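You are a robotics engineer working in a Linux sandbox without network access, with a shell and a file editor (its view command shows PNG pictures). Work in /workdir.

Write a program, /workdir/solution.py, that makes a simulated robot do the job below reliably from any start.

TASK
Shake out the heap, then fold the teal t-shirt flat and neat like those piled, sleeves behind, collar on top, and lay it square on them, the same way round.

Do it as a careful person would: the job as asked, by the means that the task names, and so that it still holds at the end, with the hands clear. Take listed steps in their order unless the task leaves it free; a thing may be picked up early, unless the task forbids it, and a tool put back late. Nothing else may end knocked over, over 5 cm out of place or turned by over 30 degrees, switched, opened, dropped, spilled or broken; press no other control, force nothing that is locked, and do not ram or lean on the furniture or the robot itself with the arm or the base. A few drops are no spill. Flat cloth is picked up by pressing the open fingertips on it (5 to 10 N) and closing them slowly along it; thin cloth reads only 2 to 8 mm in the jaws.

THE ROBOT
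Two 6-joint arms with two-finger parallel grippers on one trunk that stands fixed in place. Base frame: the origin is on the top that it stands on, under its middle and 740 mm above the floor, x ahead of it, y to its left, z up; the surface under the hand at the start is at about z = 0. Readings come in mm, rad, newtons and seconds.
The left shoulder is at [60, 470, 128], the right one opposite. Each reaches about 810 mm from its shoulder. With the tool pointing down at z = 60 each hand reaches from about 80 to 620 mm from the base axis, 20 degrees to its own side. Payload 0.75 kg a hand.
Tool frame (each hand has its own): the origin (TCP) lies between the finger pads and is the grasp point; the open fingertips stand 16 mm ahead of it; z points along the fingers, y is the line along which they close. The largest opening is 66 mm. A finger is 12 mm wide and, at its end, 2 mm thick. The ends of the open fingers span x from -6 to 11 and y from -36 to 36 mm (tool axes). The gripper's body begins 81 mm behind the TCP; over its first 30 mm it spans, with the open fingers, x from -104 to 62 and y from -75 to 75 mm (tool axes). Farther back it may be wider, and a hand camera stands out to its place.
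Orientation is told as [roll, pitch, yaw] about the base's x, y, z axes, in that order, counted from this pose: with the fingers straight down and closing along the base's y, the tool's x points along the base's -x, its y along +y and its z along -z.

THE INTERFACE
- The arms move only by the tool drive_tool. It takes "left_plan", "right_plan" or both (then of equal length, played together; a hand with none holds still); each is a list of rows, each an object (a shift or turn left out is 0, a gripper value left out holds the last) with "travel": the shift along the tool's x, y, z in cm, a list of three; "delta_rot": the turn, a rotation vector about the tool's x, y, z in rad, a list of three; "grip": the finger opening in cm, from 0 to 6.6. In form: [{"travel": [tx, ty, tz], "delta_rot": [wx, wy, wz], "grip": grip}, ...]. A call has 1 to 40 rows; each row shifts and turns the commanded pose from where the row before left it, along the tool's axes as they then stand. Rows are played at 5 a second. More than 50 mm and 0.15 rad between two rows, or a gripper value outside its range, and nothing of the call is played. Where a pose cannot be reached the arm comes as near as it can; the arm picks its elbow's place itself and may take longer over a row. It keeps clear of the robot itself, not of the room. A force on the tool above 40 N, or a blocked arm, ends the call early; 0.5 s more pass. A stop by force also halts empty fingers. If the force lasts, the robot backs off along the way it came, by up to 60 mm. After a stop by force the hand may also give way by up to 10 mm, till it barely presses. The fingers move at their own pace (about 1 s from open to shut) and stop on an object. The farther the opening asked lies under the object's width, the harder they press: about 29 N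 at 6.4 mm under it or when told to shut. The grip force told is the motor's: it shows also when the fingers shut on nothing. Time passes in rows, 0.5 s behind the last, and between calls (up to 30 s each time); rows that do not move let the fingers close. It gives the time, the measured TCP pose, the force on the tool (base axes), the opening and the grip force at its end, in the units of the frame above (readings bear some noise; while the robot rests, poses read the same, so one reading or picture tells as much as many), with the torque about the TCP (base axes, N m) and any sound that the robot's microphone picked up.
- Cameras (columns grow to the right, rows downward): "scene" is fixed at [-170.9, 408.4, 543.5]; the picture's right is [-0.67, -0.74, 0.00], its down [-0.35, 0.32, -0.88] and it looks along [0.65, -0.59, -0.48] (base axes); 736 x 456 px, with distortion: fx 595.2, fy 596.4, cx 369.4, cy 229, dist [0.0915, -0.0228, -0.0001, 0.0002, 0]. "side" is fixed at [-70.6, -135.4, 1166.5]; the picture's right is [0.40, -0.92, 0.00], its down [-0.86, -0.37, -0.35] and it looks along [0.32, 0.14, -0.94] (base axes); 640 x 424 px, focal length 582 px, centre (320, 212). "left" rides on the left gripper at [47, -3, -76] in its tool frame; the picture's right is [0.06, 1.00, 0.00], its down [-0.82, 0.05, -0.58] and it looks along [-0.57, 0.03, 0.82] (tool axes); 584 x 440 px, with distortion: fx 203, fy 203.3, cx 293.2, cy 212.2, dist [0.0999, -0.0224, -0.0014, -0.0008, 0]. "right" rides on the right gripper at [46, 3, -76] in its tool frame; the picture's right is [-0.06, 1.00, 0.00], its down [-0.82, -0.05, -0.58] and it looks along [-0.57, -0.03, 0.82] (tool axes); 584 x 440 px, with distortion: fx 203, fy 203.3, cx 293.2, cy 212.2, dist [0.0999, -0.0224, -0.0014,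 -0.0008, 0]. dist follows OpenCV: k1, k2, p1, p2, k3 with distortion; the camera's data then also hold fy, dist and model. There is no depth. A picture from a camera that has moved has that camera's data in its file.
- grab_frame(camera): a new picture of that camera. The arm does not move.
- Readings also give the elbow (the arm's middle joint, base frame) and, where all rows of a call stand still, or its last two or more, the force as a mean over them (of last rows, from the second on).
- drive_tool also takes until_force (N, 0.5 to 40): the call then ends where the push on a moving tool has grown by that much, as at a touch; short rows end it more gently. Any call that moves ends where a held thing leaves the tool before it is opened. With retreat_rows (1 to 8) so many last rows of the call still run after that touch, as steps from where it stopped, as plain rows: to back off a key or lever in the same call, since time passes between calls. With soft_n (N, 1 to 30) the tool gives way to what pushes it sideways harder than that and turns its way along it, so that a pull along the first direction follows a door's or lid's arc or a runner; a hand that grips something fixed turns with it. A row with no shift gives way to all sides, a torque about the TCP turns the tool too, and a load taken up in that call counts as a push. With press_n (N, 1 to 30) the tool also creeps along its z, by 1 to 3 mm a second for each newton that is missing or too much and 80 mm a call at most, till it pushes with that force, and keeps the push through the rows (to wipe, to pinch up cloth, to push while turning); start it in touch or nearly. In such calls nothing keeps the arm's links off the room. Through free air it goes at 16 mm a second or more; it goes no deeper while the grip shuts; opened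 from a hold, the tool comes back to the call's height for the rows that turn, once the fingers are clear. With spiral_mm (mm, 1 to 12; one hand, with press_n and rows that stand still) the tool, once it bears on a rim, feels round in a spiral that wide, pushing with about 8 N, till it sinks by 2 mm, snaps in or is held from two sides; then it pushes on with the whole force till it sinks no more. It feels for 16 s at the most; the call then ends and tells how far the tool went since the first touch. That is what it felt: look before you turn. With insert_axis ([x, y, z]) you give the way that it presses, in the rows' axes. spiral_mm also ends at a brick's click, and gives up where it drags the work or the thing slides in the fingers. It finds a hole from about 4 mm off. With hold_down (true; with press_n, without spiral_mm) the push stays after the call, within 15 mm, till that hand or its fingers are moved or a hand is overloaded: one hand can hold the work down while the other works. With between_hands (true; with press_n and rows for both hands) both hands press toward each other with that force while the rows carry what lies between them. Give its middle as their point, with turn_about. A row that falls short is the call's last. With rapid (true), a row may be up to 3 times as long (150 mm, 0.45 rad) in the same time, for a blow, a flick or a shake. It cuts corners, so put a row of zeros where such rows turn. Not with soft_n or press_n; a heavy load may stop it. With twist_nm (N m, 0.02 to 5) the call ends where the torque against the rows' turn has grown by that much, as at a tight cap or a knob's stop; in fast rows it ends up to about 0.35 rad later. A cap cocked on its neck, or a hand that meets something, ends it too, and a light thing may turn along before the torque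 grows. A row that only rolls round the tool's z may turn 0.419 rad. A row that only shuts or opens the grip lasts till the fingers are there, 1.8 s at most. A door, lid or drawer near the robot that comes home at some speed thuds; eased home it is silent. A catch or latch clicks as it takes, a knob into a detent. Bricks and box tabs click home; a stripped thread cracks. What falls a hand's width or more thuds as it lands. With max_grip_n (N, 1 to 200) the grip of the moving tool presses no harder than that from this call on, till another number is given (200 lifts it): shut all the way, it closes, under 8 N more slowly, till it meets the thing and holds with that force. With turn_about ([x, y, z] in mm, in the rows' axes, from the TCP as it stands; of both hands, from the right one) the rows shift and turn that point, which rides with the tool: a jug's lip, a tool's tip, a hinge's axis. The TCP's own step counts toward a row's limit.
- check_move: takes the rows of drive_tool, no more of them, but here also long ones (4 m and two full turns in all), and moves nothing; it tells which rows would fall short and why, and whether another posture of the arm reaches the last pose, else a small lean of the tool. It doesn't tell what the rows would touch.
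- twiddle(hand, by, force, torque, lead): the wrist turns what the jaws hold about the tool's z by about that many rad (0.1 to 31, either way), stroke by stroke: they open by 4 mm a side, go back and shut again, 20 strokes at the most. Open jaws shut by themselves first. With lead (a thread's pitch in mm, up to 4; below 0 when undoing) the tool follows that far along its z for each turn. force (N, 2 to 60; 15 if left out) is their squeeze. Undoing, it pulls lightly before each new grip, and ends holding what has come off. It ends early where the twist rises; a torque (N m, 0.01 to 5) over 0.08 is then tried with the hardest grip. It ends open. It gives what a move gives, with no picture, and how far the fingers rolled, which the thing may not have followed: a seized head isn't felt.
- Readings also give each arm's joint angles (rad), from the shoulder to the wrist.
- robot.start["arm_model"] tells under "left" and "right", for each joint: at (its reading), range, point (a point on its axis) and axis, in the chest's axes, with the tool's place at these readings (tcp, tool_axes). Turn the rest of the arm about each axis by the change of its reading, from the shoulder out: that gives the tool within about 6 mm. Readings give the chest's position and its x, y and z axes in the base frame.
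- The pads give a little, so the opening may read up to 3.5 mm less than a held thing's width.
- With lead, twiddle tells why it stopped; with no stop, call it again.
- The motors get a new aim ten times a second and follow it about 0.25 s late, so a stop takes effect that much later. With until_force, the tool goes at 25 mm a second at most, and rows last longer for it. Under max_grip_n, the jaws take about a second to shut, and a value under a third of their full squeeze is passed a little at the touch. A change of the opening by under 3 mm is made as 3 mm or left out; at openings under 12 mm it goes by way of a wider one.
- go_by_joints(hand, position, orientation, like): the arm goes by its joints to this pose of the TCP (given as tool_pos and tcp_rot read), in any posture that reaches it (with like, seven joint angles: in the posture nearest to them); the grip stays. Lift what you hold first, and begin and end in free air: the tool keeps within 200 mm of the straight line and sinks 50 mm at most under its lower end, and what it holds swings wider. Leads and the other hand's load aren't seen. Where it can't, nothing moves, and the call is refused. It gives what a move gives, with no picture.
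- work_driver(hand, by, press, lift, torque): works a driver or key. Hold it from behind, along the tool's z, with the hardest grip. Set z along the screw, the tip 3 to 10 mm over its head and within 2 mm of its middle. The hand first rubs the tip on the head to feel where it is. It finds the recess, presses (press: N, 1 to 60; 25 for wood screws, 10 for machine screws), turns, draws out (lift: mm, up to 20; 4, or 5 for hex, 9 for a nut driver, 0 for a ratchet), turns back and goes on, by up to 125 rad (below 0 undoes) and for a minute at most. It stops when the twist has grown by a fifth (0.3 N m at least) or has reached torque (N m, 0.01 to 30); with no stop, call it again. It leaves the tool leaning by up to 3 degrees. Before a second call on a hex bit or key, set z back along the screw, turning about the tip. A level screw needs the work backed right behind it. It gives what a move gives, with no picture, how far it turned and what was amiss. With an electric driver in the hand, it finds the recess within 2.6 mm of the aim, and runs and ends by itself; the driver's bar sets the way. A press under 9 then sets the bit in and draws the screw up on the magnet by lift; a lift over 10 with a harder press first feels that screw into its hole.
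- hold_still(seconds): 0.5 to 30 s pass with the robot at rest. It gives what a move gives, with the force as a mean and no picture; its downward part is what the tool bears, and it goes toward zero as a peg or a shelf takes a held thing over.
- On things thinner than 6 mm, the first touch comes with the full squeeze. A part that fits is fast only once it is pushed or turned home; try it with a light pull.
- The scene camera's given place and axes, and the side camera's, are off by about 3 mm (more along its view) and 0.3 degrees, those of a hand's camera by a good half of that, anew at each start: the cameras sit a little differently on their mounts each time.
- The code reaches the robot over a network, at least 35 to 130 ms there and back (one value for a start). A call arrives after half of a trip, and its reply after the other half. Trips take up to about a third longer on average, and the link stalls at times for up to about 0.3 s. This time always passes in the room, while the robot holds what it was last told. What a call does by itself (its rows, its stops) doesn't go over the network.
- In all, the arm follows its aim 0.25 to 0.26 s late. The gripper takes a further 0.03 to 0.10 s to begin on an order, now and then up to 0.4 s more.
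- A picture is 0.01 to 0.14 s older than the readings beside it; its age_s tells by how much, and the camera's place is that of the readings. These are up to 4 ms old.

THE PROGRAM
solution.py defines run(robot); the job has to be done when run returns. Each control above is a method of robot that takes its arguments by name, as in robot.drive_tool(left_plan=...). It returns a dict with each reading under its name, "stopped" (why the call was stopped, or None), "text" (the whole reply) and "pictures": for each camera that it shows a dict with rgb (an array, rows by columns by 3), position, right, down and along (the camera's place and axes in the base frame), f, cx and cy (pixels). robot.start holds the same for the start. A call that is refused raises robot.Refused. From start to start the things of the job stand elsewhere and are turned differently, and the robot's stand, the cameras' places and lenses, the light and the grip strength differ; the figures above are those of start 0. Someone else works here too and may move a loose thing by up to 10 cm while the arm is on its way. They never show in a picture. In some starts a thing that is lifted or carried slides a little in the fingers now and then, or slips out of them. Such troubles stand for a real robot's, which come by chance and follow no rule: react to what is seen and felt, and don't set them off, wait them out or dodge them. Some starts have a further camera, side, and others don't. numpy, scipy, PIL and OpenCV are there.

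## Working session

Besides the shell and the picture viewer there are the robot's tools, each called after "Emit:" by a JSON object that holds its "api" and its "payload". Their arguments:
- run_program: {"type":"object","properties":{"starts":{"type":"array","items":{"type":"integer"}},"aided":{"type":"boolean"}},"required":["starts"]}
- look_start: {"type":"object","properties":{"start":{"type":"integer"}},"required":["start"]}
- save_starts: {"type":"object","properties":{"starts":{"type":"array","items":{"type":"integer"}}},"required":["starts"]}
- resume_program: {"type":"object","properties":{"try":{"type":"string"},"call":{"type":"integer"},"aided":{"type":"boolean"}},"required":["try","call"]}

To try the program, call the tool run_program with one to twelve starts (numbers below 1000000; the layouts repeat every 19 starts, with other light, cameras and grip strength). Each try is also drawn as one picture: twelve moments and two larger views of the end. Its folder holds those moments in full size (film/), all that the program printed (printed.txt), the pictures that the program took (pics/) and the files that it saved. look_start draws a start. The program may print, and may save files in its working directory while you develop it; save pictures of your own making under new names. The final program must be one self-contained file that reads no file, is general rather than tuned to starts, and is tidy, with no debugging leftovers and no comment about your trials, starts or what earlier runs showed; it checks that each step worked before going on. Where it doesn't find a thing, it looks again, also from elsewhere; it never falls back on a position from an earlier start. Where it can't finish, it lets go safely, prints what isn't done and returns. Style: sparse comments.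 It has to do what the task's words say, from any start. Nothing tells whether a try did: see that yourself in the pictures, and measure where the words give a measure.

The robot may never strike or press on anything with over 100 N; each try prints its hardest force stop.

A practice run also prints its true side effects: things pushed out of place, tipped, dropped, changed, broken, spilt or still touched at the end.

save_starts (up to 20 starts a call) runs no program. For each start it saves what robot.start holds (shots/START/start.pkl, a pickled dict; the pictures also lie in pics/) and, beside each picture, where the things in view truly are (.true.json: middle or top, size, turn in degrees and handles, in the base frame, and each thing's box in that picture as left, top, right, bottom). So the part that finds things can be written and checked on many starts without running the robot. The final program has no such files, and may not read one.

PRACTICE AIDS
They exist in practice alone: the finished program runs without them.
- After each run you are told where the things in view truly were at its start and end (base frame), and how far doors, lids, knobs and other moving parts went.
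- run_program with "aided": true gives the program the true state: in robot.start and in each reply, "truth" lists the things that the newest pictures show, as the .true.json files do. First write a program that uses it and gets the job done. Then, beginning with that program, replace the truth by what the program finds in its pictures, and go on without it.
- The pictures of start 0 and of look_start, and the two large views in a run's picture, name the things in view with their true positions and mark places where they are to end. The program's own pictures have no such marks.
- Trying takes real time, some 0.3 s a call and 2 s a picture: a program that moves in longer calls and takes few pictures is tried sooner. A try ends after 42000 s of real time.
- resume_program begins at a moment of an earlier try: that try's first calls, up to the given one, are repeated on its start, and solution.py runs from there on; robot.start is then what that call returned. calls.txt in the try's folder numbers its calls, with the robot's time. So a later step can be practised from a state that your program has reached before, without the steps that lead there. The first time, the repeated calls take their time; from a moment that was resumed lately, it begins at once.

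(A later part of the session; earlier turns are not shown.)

```bash
cd /workdir; sed -n 480,660p src/job.py
```

```text
        for arm, grasp in hem.items():
            grasp.spin = self.spin_between(a, b, (self.station.angle + frame.angle) / 2)
            for _ in range(12):
                if self.plan_grasps({arm: grasp})[1] < 110:
                    break
                grasp.place, half, offset = grasp.place + 10 * arm.side * unit(b - a), half - 5, offset - 5 * arm.side
        return *self.shake_out(self.take_pair(hem), (half,), 485), Frame(frame.place((0, offset)), frame.angle)

    def lay_flat(self, hem):
        """Lay the shirt out at the station: swing its collar out beyond the hands, then draw the hem back."""
        middle, half, frame = self.hang(hem, self.station)
        far = self.within_reach(frame, 380, half, 450)
        ready = self.swing_to(middle, half, Frame(frame.place((far - 120, 0)), frame.angle), half, (485, 480))
        self.carry(chain(ready, self.pause(3)), speed=200)
        self.carry(self.abreast(frame, half, [(far, 455), (far, 380), (min(far, 330), 290)]), speed=220, rapid=True)
        self.carry(chain(self.abreast(frame, half, [(184, 150)], 0.45, 0.3, 0.2),
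                         self.abreast(frame, half, [(76, 60), (35, 24), (25, 15)], 0.42, 0.42, 0.7)), speed=220)
        self.released = [arm.tip[:2] for arm in self.arms]
        self.release({arm: unit(arm.side * frame.across - frame.along) for arm in self.arms}, 22, 18)

    def turn_over(self, hem):
        """Set the hem down lengthwise and take it again with the hands exchanged."""
        room = np.minimum(depth_inside(~self.pile.footprint()), self.table)

        def cost(option):
            frame, way = option
            total = 0.5 * np.maximum(20 - sample(room, frame.place(grid((0, 260 * way), (-160, 160)))), 0).mean()
            for arm in self.arms:
                first, last, again = frame.place([(200 * way, 146 * arm.side), (0, 146 * arm.side), (0, -146 * arm.side)])
                total += (max(arm.distance(first) - arm.reach(450) + 15, 0) + 2 * max(45 - sample(room, last), 0)
                          + max(arm.distance(last) - 680, 0) + 0.5 * self.effort(arm, again))
            return total

        frame, way = min(((Frame((x, y), angle), way) for x in (255, 270, 285, 300) for y in range(-160, 161, 20)
                          for angle in (np.pi / 2, -np.pi / 2) for way in (1, -1)), key=cost)
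        middle, half, track = self.hang(hem, frame)
        self.carry(chain(self.swing_to(middle, half, Frame(track.place((200 * way, 0)), frame.angle), half, (485, 450)),
                         self.abreast(track, half, [(way * s, z) for s, z in ((200, 260), (110, 110), (45, 35), (18, 15))], 0.2)),
                   speed=200)
        self.release({arm: -way * frame.along for arm in self.arms}, 22, 18)
        self.observe(frame.place((80 * way, 0)))
        corners = self.hem_corners(Frame(frame.origin, bearing(way * frame.along)))
        self.lay_flat(dict(zip(self.arms, corners[::-way])))

    def shirt_frame(self):
        """Where the shirt lies if its body is spread flat, else None."""
        middle = self.sight.points.mean(0)
        guesses = [Frame(middle - 215 * heading(angle), angle) for angle in self.station.angle + np.array([-0.3, 0, 0.3])]
        frame, _ = fit_outline(self.sight.depth, BODY_OUTLINE[BODY_OUTLINE[:, 0] < 240], guesses)
        body = self.on_table(frame, np.r_[BODY_OUTLINE, grid((280, 340), (-160, 160), (3, 2))])
        missing = -sample(self.sight.depth, frame.place(body)) > np.where(body[:, 0] < 240, 16, 32)
        return frame if missing.sum() < 2 and norm(frame.origin - self.station.origin) < 50 else None

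    def covers(self, frame, *coords):
        """Whether there is cloth at these places on both sides of the shirt's middle line."""
        both = np.r_[coords, np.multiply(coords, (1, -1))]
        return (sample(self.sight.depth, frame.place(self.on_table(frame, both))) > -3).all()

    def on_table(self, frame, coords):
        return coords[sample(self.table, frame.place(coords)) > 8]

    # Folding

    def crease_excess(self, frame, side):
        """While a sleeve is held over: how much too far out its crease lies, or zero once the whole shirt slides."""
        sight = Sight(self.eyes.glance(self.arms), 7.0, self.pile, 2.5)
        slide = median_seen(edges(sight, frame, -side, CHEST_ROWS) - edges(self.sight, frame, -side, CHEST_ROWS), 0.0)
        if slide > 14:
            return 0.0
        return median_seen(edges(sight, frame, side, CHEST_ROWS) + max(slide, -15) - self.pile.crease(), 0.0)

    def carry_over(self, frame, side, start, end, height):
        """Pinch the cloth's edge at start and take it in an arc to that height over end. Returns the arm."""
        arc = min(85, 0.45 * (start[1] - end[1]))
        start, end = frame.place(np.multiply([start, end], (1, side)))
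        arm, way = self.arm_for(start, end), unit(end - start)
        self.pinch({arm: Grasp(start, way, spin=wrap(arm.azimuth(start) - arm.azimuth(end)), leeway=1.2)})
        self.carry({arm: [dict(tip=at(start + (end - start) * (1 - np.cos(np.pi * t)) / 2,
                                      4 + (height - 4) * t + arc * abs(np.sin(np.pi * t))**0.8), lean=-0.5 * t * way)
                          for t in np.arange(1, 7) / 6]}, speed=160)
        return arm

    def fold_edge(self, frame, side, start, along):
        """Fold the edge at start over the crease, to that distance from the hem or as near as the mast allows."""
        end = np.array([along, min(self.pile.width - start[1], start[1] - 50)])
        while norm(frame.place(end * (1, side))) < 96:
            end += (2, 2)
        self.release({self.carry_over(frame, side, start, end, 17): -side * frame.across})
        return True

    def fold_hem(self, frame, side):
        """Fold the hem's corner in, unless it has followed the sleeve. True if it had not."""
        coords = frame.coords(self.sight.points) * (1, side)
        out = coords[(coords[:, 1] > self.pile.width / 2 + 16) & (coords[:, 0] < 90)]
        return len(out) > 15 and self.fold_edge(frame, side, extreme(out, (-0.6, 1)) + (5, -7), 14)

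    def fold_sleeve(self, frame, side):
        """Lay the sleeve over on the back, and draw it on until the crease is in place. True if it was out."""
        start = np.array([312, borders(frame.coords(self.sight.points) * (1, side), 300, 324)[1] - 8])
        if start[1] < self.pile.width / 2 + 25:
            return False
        while start[1] > 150 and not self.pinchable(frame.place(start * (1, side))):
            start[1] -= 4
        end, inward = np.array([315, self.pile.width + 20 - start[1]]), -side * frame.across
        arm, room = self.carry_over(frame, side, start, end, 42), min(end[1] + self.pile.crease() - 20, 70)
        while (pull := min(1.8 * self.crease_excess(frame, side), 30, room)) > 5:
            self.carry({arm: [dict(tip=arm.tip + at(pull * inward, 0)), {}]}, speed=80)
            room -= pull
        self.carry({arm: [dict(tip=at(arm.tip[:2] + 6 * inward, 18 if side > 0 else 26))]}, speed=80)
        self.release({arm: inward})
        return True

    def tuck(self, frame, side):
        """Fold in what still sticks out on that side. True if there was anything."""
        coords = frame.coords(self.sight.points) * (1, side)
        out = coords[(coords[:, 1] > self.pile.width / 2 + 22) & (sample(self.table, self.sight.points) > 15)]
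        if len(out) <= 15:
            return False
        start = extreme(out, (0, 1)) - (0, 6)
        return self.fold_edge(frame, side, start, max(start[0], 14))

    def fold_side(self, frame, side):
        """Fold a side on to the back: first by its sleeve, then by its hem, then by whatever still sticks out."""
        opposite = edges(self.sight, frame, -side, SIDE_ROWS)

        def look():
            nonlocal frame
            frame = follow(self.observe(frame.place((220, 0)), 5.0), frame, -side, opposite)

        for fold in (self.fold_sleeve, self.fold_hem, self.tuck, self.tuck):
            if self.insist(lambda: fold(frame, side), look):
                self.insist(look)
        return frame

    def fold_sides(self, frame):
        """Fold both sides with their sleeves on to the back, the second one along the first."""
        frame = self.fold_side(frame, 1)
        crease = self.pile.crease()
        frame = follow(self.sight, frame, 1, np.clip(edges(self.sight, frame, 1, SIDE_ROWS), crease, crease + 8))
        return self.fold_side(frame, -1)

    def limit(self, tolerance):
        """A tolerance in mm, which grows with each fold that had to be begun anew."""
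        return tolerance + 4 * self.refolds

    def strip_frame(self, frame):
        """Check the shirt that lies at about frame with its sides folded, and return its frame."""
        coords = frame.coords(self.sight.points)
        low, high = (frame.place((s, borders(coords, s - 50, s + 50).mean())) for s in (80, 330))
        strip = Frame(low, bearing(high - low))
        coords = strip.coords(self.sight.points)
        widths = np.array([np.ptp(borders(coords, s - 20, s + 20)) for s in range(90, 300, 40)]) - self.pile.width
        if (np.ptp(coords[:, 0]) < 370 or np.ptp(coords[:, 1]) > self.pile.width + self.limit(35)
                or widths.max() > self.limit(8) or widths.min() < -self.limit(36)):
            raise Spoilt("the sides are not folded evenly")
        return Frame(strip.place((borders(coords[:, ::-1], -70, 70)[0], 0)), strip.angle)

    def end_grasp(self, strip, arm):
        """A grasp on the strip's hem end, moved to its corner where the mast is in the way."""
        coords = strip.coords(self.sight.points)
        edge = borders(coords, 15, 50)[int(arm.side > 0)]
        options = []
        for inset, up, slant, opening in ((24, 4, 0, 45), (18, 6, 0.3, 40), (13, 8, 0.55, 40), (8, 10, 0.8, 40),
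                                          (7, 13, 1.2, 36), (3, 22, 1.2, 32), (3, 32, 1.2, 32)):
            v, closing = edge - inset * arm.side, heading(strip.angle - arm.side * slant)
            spot = strip.place((borders(coords[:, ::-1], v - 9, v + 9)[0] + up, v))
            grasp = Grasp(spot, closing, -0.5 * arm.side * perp(closing), opening, leeway=0.2)
            options.append((max(self.plan_grasps({arm: grasp})[1], 50) + up, grasp))
        return min(options, key=lambda option: option[0])[1]

    def fold_half(self, frame, length):
        """Fold the hem up to the collar; returns the frame of the packet that this should give."""
        strip = self.strip_frame(frame)
        grasps = {arm: self.end_grasp(strip, arm) for arm in self.arms}
        grips = [strip.coords(grasps[arm].place)[1] for arm in self.arms]
        half = min((grips[0] - grips[1]) / 2, 76)
        offset = np.mean(grips) - borders(strip.coords(self.sight.points), 15, 50).mean()
        self.take_pair(grasps)

        def beside(points, forward=0.0):
            return self.abreast(Frame(strip.place((0, offset)), strip.angle), half, points, 0.5, forward)
```

```bash
cd /workdir; cat src/vision.py
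```

```text
CELL = 2.0
MAP_X, MAP_Y = np.meshgrid(np.arange(800, -440, -CELL), np.arange(760, -760, -CELL), indexing="ij")
MAP_XY = np.stack([MAP_X, MAP_Y], -1)
WOOD = np.array([170.0, 131.0, 75.0])


def cells(points):
    """Map column and row of places on the table."""
    points = np.asarray(points, float)
    return np.stack([MAP_Y[0, 0] - points[..., 1], MAP_X[0, 0] - points[..., 0]], -1) / CELL


def places(pixels):
    pixels = np.asarray(pixels, float)
    return np.stack([MAP_X[0, 0] - CELL * pixels[..., 1], MAP_Y[0, 0] - CELL * pixels[..., 0]], -1)


def sample(field, points):
    u, v = np.moveaxis(cells(points), -1, 0)
    return ndimage.map_coordinates(field, [np.ravel(v), np.ravel(u)], output=float, order=1,
                                   mode="nearest").reshape(np.shape(u))


def morph(mask, operation, radius):
    size = 2 * int(round(radius / CELL)) + 1
    disc = cv2.getStructuringElement(cv2.MORPH_ELLIPSE, (size, size))
    return cv2.morphologyEx(mask.astype(np.uint8), operation, disc) > 0


def area(mask):
    return float(mask.sum()) * CELL**2


def patches(mask, least):
    """The connected parts of mask that have at least that area, largest first."""
    labels, _ = ndimage.label(mask)
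    sizes = np.bincount(labels.ravel())[1:] * CELL**2
    return [labels == k + 1 for k in np.argsort(-sizes) if sizes[k] >= least]


def hull(points):
    mask = np.zeros(MAP_X.shape, np.uint8)
    cv2.fillConvexPoly(mask, cv2.convexHull(np.round(cells(points)).astype(np.int32)), 1)
    return mask > 0


def depth_inside(mask):
    """The distance to mask's edge, below zero outside."""
    inside, outside = (cv2.distanceTransform(m.astype(np.uint8), cv2.DIST_L2, 0) for m in (mask, ~mask))
    return np.where(mask, inside - 0.5, 0.5 - outside) * CELL


def near(centre, radius):
    return np.hypot(MAP_X - centre[0], MAP_Y - centre[1]) < radius


def is_teal(rgb):
    r, g, b = np.moveaxis(rgb.astype(np.float32), -1, 0)
    return (g - r > 0.09 * (g + r) + 4) & (b > 0.4 * g) & (b < 1.4 * g)


def warmth(rgb):
    r, g, b = np.moveaxis(rgb.astype(np.float32), -1, 0)
    return (r - b) * (r >= g)


def wood_colour(rgb):
    """The median colour of the warmest part of a picture, or None if it shows little wood."""
    pixels = rgb[::3, ::3].reshape(-1, 3).astype(float)
    pixels = pixels[(warmth(pixels) > 35) & (pixels.max(1) < 250)]
    if len(pixels) < 1500:
        return None
    share = warmth(pixels) / pixels[:, 0]
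    return np.median(pixels[share >= np.median(share)], axis=0)


class View:
    """A picture with its camera's pose."""

    def __init__(self, picture, gains=1.0):
        self.rgb = np.clip(picture["rgb"] * gains, 0, 255).astype(np.uint8)
        self.position = np.array(picture["position"], float)
        self.axes = np.array([picture["right"], picture["down"], picture["along"]], float).T
        self.focal = np.array([picture["f"], picture.get("fy", picture["f"])], float)
        self.centre = np.array([picture["cx"], picture["cy"]], float)
        self.dist = picture.get("dist", [0.0] * 5)
        warm = warmth(self.rgb)
        self.wood_warmth = float(np.percentile(np.r_[warm[warm > 35], 100], 80))

    def moved(self, rotation, shift, mount=np.zeros(6)):
        view = object.__new__(View)
        view.__dict__.update(self.__dict__)
        view.position = rotation @ (self.position + self.axes @ mount[3:]) + shift
        view.axes = rotation @ self.axes @ turn(mount[:3])
        return view

    def remounted(self, mount):
        return self.moved(np.eye(3), 0.0, mount)

    def project(self, points):
        d = (np.asarray(points, float) - self.position) @ self.axes
        depth = np.maximum(d[..., 2], 1e-3)
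        x, y = d[..., 0] / depth, d[..., 1] / depth
        k1, k2, p1, p2, k3 = self.dist
        behind = x * x + y * y > 3.0
        r2 = np.minimum(x * x + y * y, 3.0)
        gain = 1 + r2 * (k1 + r2 * (k2 + r2 * k3))
        pixels = np.stack([x * gain + 2 * p1 * x * y + p2 * (r2 + 2 * x * x),
                           y * gain + 2 * p2 * x * y + p1 * (r2 + 2 * y * y)], -1) * self.focal + self.centre
        pixels[behind] = -99.0
        return pixels

    def plan(self, height=0.0, most_slant=1.6):
        """The picture laid on the map, true for things at that height. Black where unseen."""
        within = near(self.position, most_slant * (self.position[2] - height))
        pixels = np.full(MAP_XY.shape, -99, np.float32)
        pixels[within] = self.project(np.pad(MAP_XY[within], ((0, 0), (0, 1)), constant_values=height))
        inside = ((pixels > 1) & (pixels < np.array(self.rgb.shape[1::-1]) - 2)).all(-1)
        return cv2.remap(self.rgb, pixels, None, cv2.INTER_LINEAR) * inside[..., None]

    def cast(self, points, height):
        """Where points appear on the plan for that height."""
        rays = np.asarray(points, float) - self.position
        return self.position[:2] + rays[..., :2] * (height - self.position[2]) / rays[..., 2:]

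    def is_wood(self, plan, share=0.45):
        return warmth(plan) > share * self.wood_warmth


def grain(view, most_slant=1.6):
    """The fine pattern of the table top on the map, and where it is seen."""
    plan = view.plan(0.0, most_slant)
    wood = morph(view.is_wood(plan), cv2.MORPH_CLOSE, 10)
    weight = (morph(wood, cv2.MORPH_ERODE, 5) & ~morph(is_teal(plan), cv2.MORPH_DILATE, 12)).astype(np.float32)
    light = np.log(cv2.cvtColor(plan, cv2.COLOR_RGB2GRAY).astype(np.float32) + 5) * weight
    fine, coarse = (cv2.GaussianBlur(light, (0, 0), s) / (cv2.GaussianBlur(weight, (0, 0), s) + 1e-3) for s in (0.8, 5))
    return (fine - coarse) * weight, weight


def grain_matches(reference, view, search, half=22):
    """Pixels of view and the places on the table that they show."""
    pattern, seen = grain(view)
    usable = np.minimum(*(cv2.blur(m, (2 * half + 1,) * 2) for m in (seen, reference[1]))) > 0.75
    edge = half + search
    here, there = [], []
    for v, u in np.argwhere(usable[edge:-edge:14, edge:-edge:14]) * 14 + edge:
        score = cv2.matchTemplate(reference[0][v - edge:v + edge + 1, u - edge:u + edge + 1],
                                  pattern[v - half:v + half + 1, u - half:u + half + 1], cv2.TM_CCOEFF_NORMED)
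        j, i = np.unravel_index(score.argmax(), score.shape)
        if score[j, i] < 0.45 or min(i, j) == 0 or max(i, j) == 2 * search:
            continue
        s = score[j - 1:j + 2, i - 1:i + 2].astype(float)
        mixed = (s[0, 2] + s[2, 0] - s[0, 0] - s[2, 2]) / 4
        sharpness = np.array([[2 * s[1, 1] - s[1, 0] - s[1, 2], mixed], [mixed, 2 * s[1, 1] - s[0, 1] - s[2, 1]]])
        if np.linalg.eigvalsh(sharpness)[0] > 0.002:
            fraction = np.linalg.solve(sharpness, [(s[1, 2] - s[1, 0]) / 2, (s[2, 1] - s[0, 1]) / 2])
            here.append([u, v])
            there.append([u + i - search, v + j - search] + np.clip(fraction, -1, 1))
    if len(here) < 12:
        return None
    here, there = (np.pad(places(p), ((0, 0), (0, 1))) for p in (here, there))
    return view.project(here), there


def register(reference, view, searches=(22, 8, 4), spread=(0.08, 20.0)):
    """The change of view's pose that lays its table pattern on the reference, with the matches."""
    mount, scale = np.zeros(6), np.repeat(spread, 3)
    for search in searches:
        found = grain_matches(reference, view.remounted(mount), search)
        if found is None:
            return None
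        pixels, points = found
        for tolerance in (8, 3, 1.5) if search > 4 else (1,):
            mount = least_squares(lambda x: np.r_[(view.remounted(x).project(points) - pixels).ravel(), x / scale],
                                  mount, loss="cauchy", f_scale=tolerance, x_scale=scale).x
    good = np.linalg.norm(view.remounted(mount).project(points) - pixels, axis=1) < 2.0
    if good.sum() < 12 or good.mean() < 0.6:
        return None
    return mount, pixels[good], points[good]


def hand_view(arm, view, joints, errors, mount):
    return view.moved(*arm.correction(joints, errors), mount)


def fit_arm(arm, samples):
    """Joint offsets and camera mount from pictures matched to the table."""
    spread = np.array([0.015, 0.008, 0.008, 0.05, 0.05, 0.05, 6, 6, 3, 0.004, 0.004, 0.004, 1.5, 1.5, 1.5])

    def misfit(x):
        parts = [(hand_view(arm, view, joints, x[:9], x[9:]).project(points) - pixels).ravel() / np.sqrt(len(pixels) / 6)
                 for view, joints, pixels, points in samples]
        return np.concatenate(parts + [x / spread])

    x = least_squares(misfit, np.r_[arm.errors, arm.mount], x_scale=spread, loss="soft_l1").x
    arm.errors, arm.mount = x[:9], x[9:]


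class Sight:
    """What several views together show at one height: cloth is what one sees teal and none sees as table."""

    def __init__(self, views, height, pile=None, most_slant=1.3):
        self.views, self.height, self.pile = views, height, pile
        teal, self.wood, self.white = (np.zeros(MAP_X.shape, bool) for _ in range(3))
        self.seen = near((0, 0), 60)
        for view in views:
            plan = view.plan(height, most_slant)
            clear = ~morph(hull(view.cast(pile.corners(), height)), cv2.MORPH_DILATE, 5) if pile else True
            green = is_teal(plan)
            print_ = prints(plan, green)
            teal |= (green | print_) & clear
            self.white |= print_ & clear
            for patch in patches(morph(view.is_wood(plan) & ~print_, cv2.MORPH_OPEN, 2), 1500):
                self.wood |= patch
            self.seen |= green | print_ | view.is_wood(plan, 0.2)
        self.seen |= self.wood
        self.teal = morph(ndimage.binary_fill_holes(teal & ~self.wood), cv2.MORPH_OPEN, 4)
        self.cloth = (patches(self.teal, 5000) or [np.zeros_like(teal)])[0]
        self.points = MAP_XY[self.cloth]
        self.depth = depth_inside(self.cloth)

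    def inward(self, place, distance):
        """The point that lies so much deeper in the cloth than place."""
        ring = np.array([heading(angle) for angle in np.arange(8) * np.pi / 4])
        return place + distance * unit(sample(self.depth, place + 12 * ring) @ ring)


def prints(plan, teal):
    """Where a plan shows the flower print: white petals on the cloth and what they enclose."""
    bright = plan.min(-1) > 2.2 * np.median(np.r_[plan[teal].min(-1), 30]) + 15
    found = np.zeros_like(teal)
    labels, _ = ndimage.label(ndimage.binary_fill_holes(morph(teal, cv2.MORPH_CLOSE, 2)) & ~teal)
    for k, box in enumerate(ndimage.find_objects(labels)):
        hole = labels[box] == k + 1
        if 200 < area(hole) < 12000 and bright[box][hole].mean() > 0.45:
            found[box] |= hole
    return found


class Eyes:
    """The cameras. Hand pictures are tied to one another by the grain of the table."""

    POSES = [(300, 260, 230, -0.9, -0.1, 0.2), (250, 170, 190, -2.0, 0.1, 0.2), (330, 160, 210, -2.3, -0.1, -0.25),
             (150, 190, 190, -1.2, -0.25, 0.1), (200, 160, 200, 0.0, -0.3, -0.3), (300, 230, 340, -0.6, 0.25, -0.1),
             (140, 300, 280, -1.9, -0.2, -0.3), (360, 400, 300, 0.0, 0.2, 0.0)]

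    def __init__(self, mover):
        self.mover = mover
        self.overhead = ["side"] if "side" in mover.reply["pictures"] else []
        self.atlas = None
        self.casts = {}

    def grab(self, camera):
        """A new view, with the camera's colour cast taken out by the colour of the table."""
        picture = self.mover.robot.grab_frame(camera=camera)["pictures"][camera]
        colours = self.casts.setdefault(camera, [])
        colour = wood_colour(picture["rgb"])
        if colour is not None:
            colours.append(colour)
        return View(picture, WOOD / np.median(colours or [WOOD], axis=0))

    def extend(self, view):
        pattern, seen = grain(view, 1.2)
        self.atlas = np.where(self.atlas[1] > 0, self.atlas[0], pattern), np.maximum(self.atlas[1], seen)

    def calibrate(self):
        """Measure how far each hand truly lies from its readings. Returns the views taken."""
        arms = self.mover.arms
        self.mover.go({arm: arm.route(at(arm.shoulder + [210, 30 * arm.side, 0], 300), yaw=0.3 * arm.side,
                                      lean=UPRIGHT, grip=OPEN) for arm in arms})
        fixed = [self.grab(camera) for camera in self.overhead + ["scene"]]
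        self.atlas = grain(fixed[0], 2.5)
        shots = {arm: [] for arm in arms}
        for x, y, z, yaw, *lean in self.POSES:
            self.mover.go({arm: [dict(tip=np.array([x, y * arm.side, z]), yaw=yaw * arm.side,
                                      lean=np.multiply(lean, [1, arm.side])), {}] for arm in arms})
            for arm in arms:
                shots[arm].append((self.grab(arm.name), arm.joints(*arm.reading)))
        for _ in range(2):
            views = []
            for arm in arms:
                samples = []
                for view, joints in shots[arm]:
                    guess = hand_view(arm, view, joints, arm.errors, arm.mount)
                    found = register(self.atlas, guess)
                    if found:
                        samples.append((view, joints, *found[1:]))
                        views.append(guess.remounted(found[0]))
                fit_arm(arm, samples)
            for view in views:
                self.extend(view)
        return fixed + (views or [hand_view(arm, *shot, arm.errors, arm.mount) for arm in arms for shot in shots[arm]])

    def from_hand(self, arm):
        view = hand_view(arm, self.grab(arm.name), arm.joints(*arm.reading), arm.errors, arm.mount)
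        found = register(self.atlas, view, (8, 4), (0.01, 3.0))
        if found:
            view = view.remounted(found[0])
            self.extend(view)
        return view

    def glance(self, arms):
        return [self.from_hand(arm) for arm in arms] + [self.grab(camera) for camera in self.overhead]

    def perch(self, arm, centre, height, back, swing):
        """Steps to a pose from which the hand's camera looks down on centre."""
        angle = arm.azimuth(centre) + swing * arm.side
        radius = np.clip(arm.distance(centre) - back, 190, 430)
        place = arm.shoulder[:2] + radius * heading(angle)
        place = unit(place) * max(norm(place), 210)
        tilt = np.arctan2(norm(centre - place) + 47, height + 92) - 0.15
        yaw = arm.azimuth(place) + wrap(bearing(centre - place) - arm.azimuth(place))
        rise = [dict(tip=at(arm.tip, 130))] if arm.tip[2] < 125 else []
        return rise, dict(tip=at(place, height), yaw=yaw, lean=unit(centre - place) * min(tilt, 0.6), grip=OPEN)

    def look(self, centre, arms=None, height=360.0, back=200.0, swing=0.0):
        arms = arms or self.mover.arms
        poses = {arm: self.perch(arm, np.asarray(centre, float), height, back, swing) for arm in arms}
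        if any(rise for rise, _ in poses.values()):
            self.mover.go({arm: rise for arm, (rise, _) in poses.items() if rise})
        self.mover.travel({arm: pose for arm, (_, pose) in poses.items()})
        self.mover.settle(arms)
        return self.glance(arms)
```

```bash
cd /workdir; cat src/motion.py
```

```text
import re

import cv2
import numpy as np
from scipy import ndimage
from scipy.optimize import least_squares, minimize
from scipy.spatial.transform import Rotation as Rot

FINGERS_DOWN = np.diag([-1.0, 1.0, -1.0])
TIP = 16.0
OPEN = 66.0
UPRIGHT = np.zeros(2)
# Balls that cover a hand: x, y, z from the fingertips in tool axes, and radius.
HAND_BALLS = np.array([[0, 0, -10, 10], [0, 0, -55, 27], [0, 0, -118, 38], [0, 47, -96, 25], [0, -47, -96, 25],
                       [-80, 0, -127, 28], [44, 0, -106, 22], [0, 0, -170, 35], [0, 0, -216, 34]], float)
MAST_BALLS = np.array([[0, 0, 15, 54], [0, 0, 70, 35]] + [[15 - 0.27 * z, 0, z, 24] for z in range(110, 700, 30)])
BASE_BALLS = np.array([[0, 0, 25, 125], [0, 0, 63, 99], [-137, 0, 39, 85]])


class Setback(Exception):
    """A step did not work."""


class NoWay(Setback):
    """A move was not begun, as the arms cannot make it safely."""


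class Spoilt(Setback):
    """The folds are not neat, and the shirt has to be spread anew."""


class Unseen(Spoilt):
    """The shirt does not show on the table."""


def attempt(step):
    try:
        step()
    except Setback as setback:
        print(setback)


def norm(v):
    return float(np.linalg.norm(v))


def unit(v):
    return np.asarray(v, float) / max(norm(v), 1e-9)


def heading(angle):
    return np.array([np.cos(angle), np.sin(angle)])


def bearing(v):
    return float(np.arctan2(v[1], v[0]))


def wrap(angle):
    return (angle + np.pi) % (2 * np.pi) - np.pi


def perp(v):
    return np.array([-v[1], v[0]])


def at(xy, z):
    return np.array([xy[0], xy[1], z], float)


def turn(vector):
    return cv2.Rodrigues(np.asarray(vector, float))[0]


def turn_between(a, b):
    return Rot.from_matrix(a.T @ b).as_rotvec()


def tool_axes(yaw, lean):
    """Fingers down, turned by yaw, then swung toward the level vector lean by its length."""
    return turn([lean[1], -lean[0], 0.0]) @ turn([0.0, 0.0, yaw]) @ FINGERS_DOWN


def gap(a, b):
    return float((np.linalg.norm(a[:, None, :3] - b[:, :3], axis=-1) - a[:, None, 3] - b[:, 3]).min())


class Arm:
    """One arm's geometry, calibration and aim. Places are those of the fingertips."""

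    def __init__(self, name, start):
        self.name = name
        model = start["arm_model"][name]
        points = np.array(model["point"])
        self.shoulder = points[1] + start["chest position"]
        self.side = np.sign(self.shoulder[1])
        self.upper = norm(points[3] - points[1])
        self.fore = norm(points[5] - points[3])
        self.hand = norm(model["tcp"] - points[5]) + TIP
        self.fixed = np.r_[MAST_BALLS, BASE_BALLS + [*self.shoulder[:2], 0, 0]]
        self.home = at(self.shoulder + [230, -60 * self.side, 0], 300)
        self.errors = np.zeros(9)
        self.mount = np.zeros(6)
        self.note(start)
        self.usual_angles = self.angles
        self.stop()
        self.grip = self.opening if self.opening > 15 else 0.0

    def note(self, reply):
        axes = Rot.from_euler("xyz", reply[self.name + "_tcp_rot"]).as_matrix() @ FINGERS_DOWN
        self.reading = (reply[self.name + "_tool_pos"] + TIP * axes[:, 2], axes)
        self.angles = list(reply[self.name + "_joint angles"])
        self.opening = reply[self.name + "_opening"]
        self.force = np.array(reply[self.name + "_wrist_force"])

    def adopt(self, tip, axes):
        """Take this as the commanded pose, and aim at where it brings the hand."""
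        self.command = tip, axes
        rotation, shift = self.correction(self.joints(tip, axes), self.errors)
        self.tip, axes = rotation @ tip + shift, rotation @ axes
        self.lean = unit(axes[:2, 2]) * np.arccos(np.clip(-axes[2, 2], -1, 1))
        rest = tool_axes(0.0, self.lean).T @ axes
        middle = self.azimuth(self.tip)
        self.yaw = middle + wrap(np.arctan2(rest[0, 1], rest[0, 0]) - middle)

    def stop(self):
        """Aim at where the hand stands, which is only about where the robot now holds it."""
        self.adopt(*self.reading)
        self.adrift = True

    def fall_short(self, tip, axes, text):
        """A row that falls short ends its call, and leaves the command as near to it as the arm can come."""
        missed = re.search(self.name + r" hand out of reach.*?short by ([\d.]+) mm and ([\d.]+) rad", text)
        if missed:
            tip = tip + float(missed[1]) * unit(self.reading[0] - tip)
            axes = axes @ turn(float(missed[2]) * unit(turn_between(axes, self.reading[1])))
            self.adrift = True
        self.adopt(tip, axes)

    def holds(self):
        return self.grip == 0 and 0.7 < self.opening < 30

    def azimuth(self, place):
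        return bearing(np.asarray(place)[:2] - self.shoulder[:2])

    def distance(self, place):
        return norm(np.asarray(place)[:2] - self.shoulder[:2])

    def elbow_and_wrist(self, tip, axes):
        d = tip - self.hand * axes[:, 2] - self.shoulder
        span = norm(d)
        bend = np.arccos(np.clip((self.upper**2 + span**2 - self.fore**2) / (2 * self.upper * span), -1, 1))
        rise = np.arctan2(norm(d[:2]), d[2]) - bend
        return self.shoulder + at(unit(d[:2]) * np.sin(rise), np.cos(rise)) * self.upper, self.shoulder + d

    def balls(self, tip, axes):
        elbow, wrist = self.elbow_and_wrist(tip, axes)
        forearm = np.c_[np.linspace(wrist, elbow, 7)[1:], np.full(6, 30.0)]
        return np.r_[np.c_[tip + HAND_BALLS[:, :3] @ axes.T, HAND_BALLS[:, 3]], forearm]

    def hinge(self, tip, axes):
        """The axis about which the wrist is bent, as long as the sine of its bend."""
        elbow, wrist = self.elbow_and_wrist(tip, axes)
        return np.cross(unit(wrist - elbow), axes[:, 2])

    def joints(self, tip, axes):
        elbow, wrist = self.elbow_and_wrist(tip, axes)
        across, hinge = at(perp(heading(self.azimuth(wrist))), 0.0), self.hinge(tip, axes)
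        # A wrist that is nearly straight keeps its hinge level.
        tilted = hinge - (hinge @ across) * across
        hinge = unit(tilted + max(hinge @ across, 0.25 - norm(tilted), 0) * across)
        return [(np.array([0.0, 0.0, 1.0]), self.shoulder), (across, self.shoulder), (across, elbow),
                (unit(wrist - elbow), wrist), (hinge, wrist), (axes[:, 2], wrist)]

    def correction(self, joints, errors):
        """The rigid motion from where the hand is read to where it truly is."""
        rotation, shift = np.eye(3), errors[6:9].copy()
        for (axis, point), error in zip(joints, errors):
            step = turn(axis * error)
            shift += rotation @ (point - step @ point)
            rotation = rotation @ step
        return rotation, shift

    def true_tip(self):
        rotation, shift = self.correction(self.joints(*self.reading), self.errors)
        return rotation @ self.reading[0] + shift

    def strain(self, tip, axes):
        """Above zero where the pose is out of comfortable reach."""
        elbow, wrist = self.elbow_and_wrist(tip, axes)
        span = norm(wrist - self.shoulder)
        bend = np.arccos(np.clip(unit(wrist - elbow) @ axes[:, 2], -1, 1))
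        return max((span - (self.upper + self.fore - 18)) / 100, bend - 2.05)

    def reach(self, height):
        """How far from the shoulder the fingertips get at that height, with the hand stretched out."""
        return np.sqrt((self.upper + self.fore + self.hand - 30)**2 - (height - self.shoulder[2])**2)

    def axes_for(self, tip, yaw, lean):
        """The tool's axes, rolled back where the wrist would meet its stop."""
        axes = self.leaning_axes(tip, yaw, lean)
        offset = yaw - self.azimuth(tip)
        if abs(offset) < 1.8:
            return axes
        hinge = self.hinge(tip, axes)
        roll = offset + wrap(np.arctan2(-hinge @ axes[:, 0], hinge @ axes[:, 1]) - offset)
        return axes @ turn([0, 0, (roll - np.clip(roll, -2.88, 2.88)) * np.clip(4 * norm(hinge) - 1, 0, 1)])

    def leaning_axes(self, tip, yaw, lean):
        """The tool's axes, leaning further from the shoulder where tip is otherwise out of reach."""
        if self.strain(tip, tool_axes(yaw, lean)) <= 0:
            return tool_axes(yaw, lean)
        out = heading(self.azimuth(tip))
        straight = out * np.arctan2(self.distance(tip), self.shoulder[2] - tip[2])

        def leaning(share):
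            return tool_axes(yaw, lean + share * (straight - lean))

        high = next((share for share in np.arange(1, 17) / 16 if self.strain(tip, leaning(share)) <= 0), 1.0)
        low = high - 1 / 16
        for _ in range(6):
            mid = (low + high) / 2
            low, high = (mid, high) if self.strain(tip, leaning(mid)) > 0 else (low, mid)
        return leaning(high)

    def pose(self):
        return self.tip, self.axes_for(self.tip, self.yaw, self.lean)

    def command_for(self, tip, axes):
        rotation, shift = self.correction(self.joints(tip, axes), self.errors)
        return rotation.T @ (tip - shift), rotation.T @ axes

    def mast_gap(self, tip, axes, opening):
        """How far the fingertips stay from the zone round the mast's foot that the robot keeps them out of."""
        tip, axes = self.command_for(tip, axes)
        return min(norm((tip + axes @ (x, y * opening / 2, 0))[:2]) for x in (-6, 6) for y in (-1, 1)) - 68

    def route(self, tip, **end):
        """Steps to tip that swerve round the mast and the arm's own base."""
        count = max(1, int(norm(tip - self.tip) / 90))
        steps = []
        for t in np.arange(1, count + 1) / count:
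            place = self.tip + t * (tip - self.tip)
            for centre in (np.zeros(2), self.shoulder[:2]):
                first, last = (min(200.0, norm(p[:2] - centre)) for p in (self.tip, tip))
                radius = min(200.0, first + 300 * t, last + 300 * (1 - t))
                place[:2] = centre + unit(place[:2] - centre) * max(radius, norm(place[:2] - centre))
            steps.append({"tip": place, **{k: getattr(self, k) + t * (v - getattr(self, k)) for k, v in end.items()}})
        return steps

    def leg(self, step, count):
        """Rows from the present aim to that of step, the poses and the commands on the way, and the state after them."""
        tip, yaw = np.asarray(step.get("tip", self.tip), float), step.get("yaw", self.yaw)
        lean, grip = np.asarray(step.get("lean", self.lean), float), step.get("grip", self.grip)
        first_tip, first_axes = self.command_for(*self.pose())
        lag, twist = self.command[0] - first_tip, turn_between(first_axes, self.command[1])
        rows, poses, commands = [], [], [self.command]
        for t in np.arange(1, count + 1) / count:
            place = self.tip + t * (tip - self.tip)
            poses.append((place, self.axes_for(place, self.yaw + t * (yaw - self.yaw), self.lean + t * (lean - self.lean))))
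            place, axes = self.command_for(*poses[-1])
            commands.append((place + (1 - t) * lag, axes @ turn((1 - t) * twist)))
            (last_place, last_axes), (place, axes) = commands[-2:]
            travel = place - last_place - TIP * (axes[:, 2] - last_axes[:, 2])
            rows.append({"travel": (last_axes.T @ travel / 10).tolist(),
                         "delta_rot": turn_between(last_axes, axes).tolist(),
                         "grip": float(np.clip(grip, 0, OPEN)) / 10})
        return rows, poses, commands[1:], (tip, yaw, lean, grip, commands[-1])

    def state(self):
        return self.tip, self.yaw, self.lean, self.grip, self.command

    def restore(self, state):
        self.tip, self.yaw, self.lean, self.grip, self.command = state


class Mover:
    def __init__(self, robot):
        self.robot = robot
        self.arms = (Arm("left", robot.start), Arm("right", robot.start))
        self.reply = robot.start

    def call(self, control, **arguments):
        try:
            self.reply = control(**arguments)
        except self.robot.Refused as refusal:
            for arm in self.arms:
                arm.stop()
            raise Setback(refusal) from None
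        for arm in self.arms:
            arm.note(self.reply)

    def clearance(self, poses):
        """The least gap between the arms at these poses, and from them to the rest of the robot."""
        balls = [arm.balls(*pose) for arm, pose in poses.items()]
        gaps = [gap(b, arm.fixed) for b, arm in zip(balls, poses)]
        return min(gaps + [gap(*balls)] if len(balls) == 2 else gaps)

    def rows_for(self, paths, speed, rapid):
        most_travel, most_turn = (148.0, 0.44) if rapid else (49.5, 0.148)
        plans, aims = {arm: [] for arm in paths}, []
        standing = {arm: arm.pose() for arm in self.arms}
        least = min(0.0, self.clearance(standing) - 3)
        for k in range(max(map(len, paths.values()))):
            steps = {arm: path[k] if k < len(path) else {} for arm, path in paths.items()}
            count = 1
            for arm, step in steps.items():
                way = norm(step.get("tip", arm.tip) - arm.tip)
                count = max(count, step.get("rows", 1), int(np.ceil(5 * way / step.get("speed", speed))))
            while True:
                legs = {arm: arm.leg(step, count) for arm, step in steps.items()}
                excess = max(max(norm(row["delta_rot"]) / most_turn, 10 * norm(row["travel"]) / most_travel)
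                             for leg in legs.values() for row in leg[0])
                if excess <= 1:
                    break
                if count > 120:
                    raise NoWay("no smooth way for the arm")
                count = max(count + 1, int(count * min(excess, 3)))
            for i in range(count):
                if self.clearance({**standing, **{arm: leg[1][i] for arm, leg in legs.items()}}) < least:
                    raise NoWay("an arm would touch the robot")
            for arm, (rows, _, _, state) in legs.items():
                plans[arm] += rows
                arm.restore(state)
            aim = {arm: dict(zip(("tip", "yaw", "lean", "grip"), arm.state())) for arm in paths}
            aims += [(k, aim, {arm: leg[2][i] for arm, leg in legs.items()}) for i in range(count)]
        return plans, aims

    def allows(self, paths):
        """Whether the arms would keep clear on these paths, were they at their first steps."""
        before = [arm.state() for arm in self.arms]
        for arm, path in paths.items():
            arm.tip, arm.yaw, arm.lean = (path[0][key] for key in ("tip", "yaw", "lean"))
            arm.command = arm.command_for(*arm.pose())
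        try:
            return bool(self.rows_for(paths, 240.0, False))
        except NoWay:
            return False
        finally:
            for arm, state in zip(self.arms, before):
                arm.restore(state)

    def go(self, paths, speed=240.0, **options):
        """Play paths together. A path is a list of steps: dicts of tip, yaw, lean, grip, rows and speed."""
        before = [arm.state() for arm in self.arms]
        try:
            plans, aims = self.rows_for(paths, speed, options.get("rapid"))
        except NoWay:
            for arm, state in zip(self.arms, before):
                arm.restore(state)
            raise
        size = int(np.ceil(len(aims) / np.ceil(len(aims) / 40)))
        for first in range(0, len(aims), size):
            self.call(self.robot.drive_tool, **options,
                      **{arm.name + "_plan": rows[first:first + size] for arm, rows in plans.items()})
            short = re.search("out of reach.*", self.reply["text"])
            why = self.reply["stopped"] or short and short[0]
            if not why:
                continue
            row = re.search(r"row (\d+)", why)
            k, aim, commands = aims[min(first + (int(row[1]) - 1 if row else 0), len(aims) - 1)]
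            for arm in paths:
                if self.reply["stopped"]:
                    arm.stop()
                else:
                    arm.fall_short(*commands[arm], self.reply["text"])
                arm.grip = aim[arm]["grip"]
            rest = {arm: [aim[arm]] + path[k + 1:] for arm, path in paths.items()}
            # Cloth that only settles in the jaws stops a move too.
            if "left the tool" in why and all(arm.holds() for arm in paths if arm.grip == 0):
                return self.go(rest, speed, **options)
            if not self.reply["stopped"]:
                if any(len(path) > 1 for path in rest.values()):
                    return self.go({arm: [{**path[0], **(path[1:] or [{}])[0]}] + path[2:] for arm, path in rest.items()},
                                   speed, **options)
                if all(norm(arm.tip - aim[arm]["tip"]) < 25 for arm in paths):
                    return
            raise Setback(why.split(";")[0])

    def travel(self, goals):
        """Take empty hands to their goals: straight, or else turning them beside their own shoulders first."""
        def paths(goals):
            return {arm: arm.route(**goal) + [{}] for arm, goal in goals.items()}

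        try:
            self.go(paths(goals))
        except Setback:
            for arm in goals:
                try:
                    self.go(paths({arm: dict(tip=arm.home)}))
                except Setback:
                    arm.adopt(arm.home, FINGERS_DOWN)
                    self.anchor(arm, arm.usual_angles)
            self.go({arm: [dict(goal, tip=arm.home)] for arm, goal in goals.items()})
            for arm, goal in goals.items():
                self.go(paths({arm: goal}))
        for arm in goals:
            if arm.adrift:
                attempt(lambda: self.anchor(arm, arm.angles))

    def anchor(self, arm, posture):
        """Take a raised hand to its commanded pose by the joints; after this that pose is known exactly."""
        tip, axes = arm.command
        self.call(self.robot.go_by_joints, hand=arm.name, position=(tip - TIP * axes[:, 2]).tolist(),
                  orientation=Rot.from_matrix(axes @ FINGERS_DOWN).as_euler("xyz").tolist(), like=posture)
        if self.reply["stopped"]:
            arm.stop()
            raise Setback(self.reply["stopped"])
        arm.adrift = False

    def settle(self, arms, sag=(-25, 14)):
        """In free air, take what the hands are off their aims as a fault of the commands."""
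        for arm in arms:
            error = arm.true_tip() - arm.tip
            error[2] -= np.clip(error[2], *sag)
            arm.command = arm.command[0] + error, arm.command[1]
```

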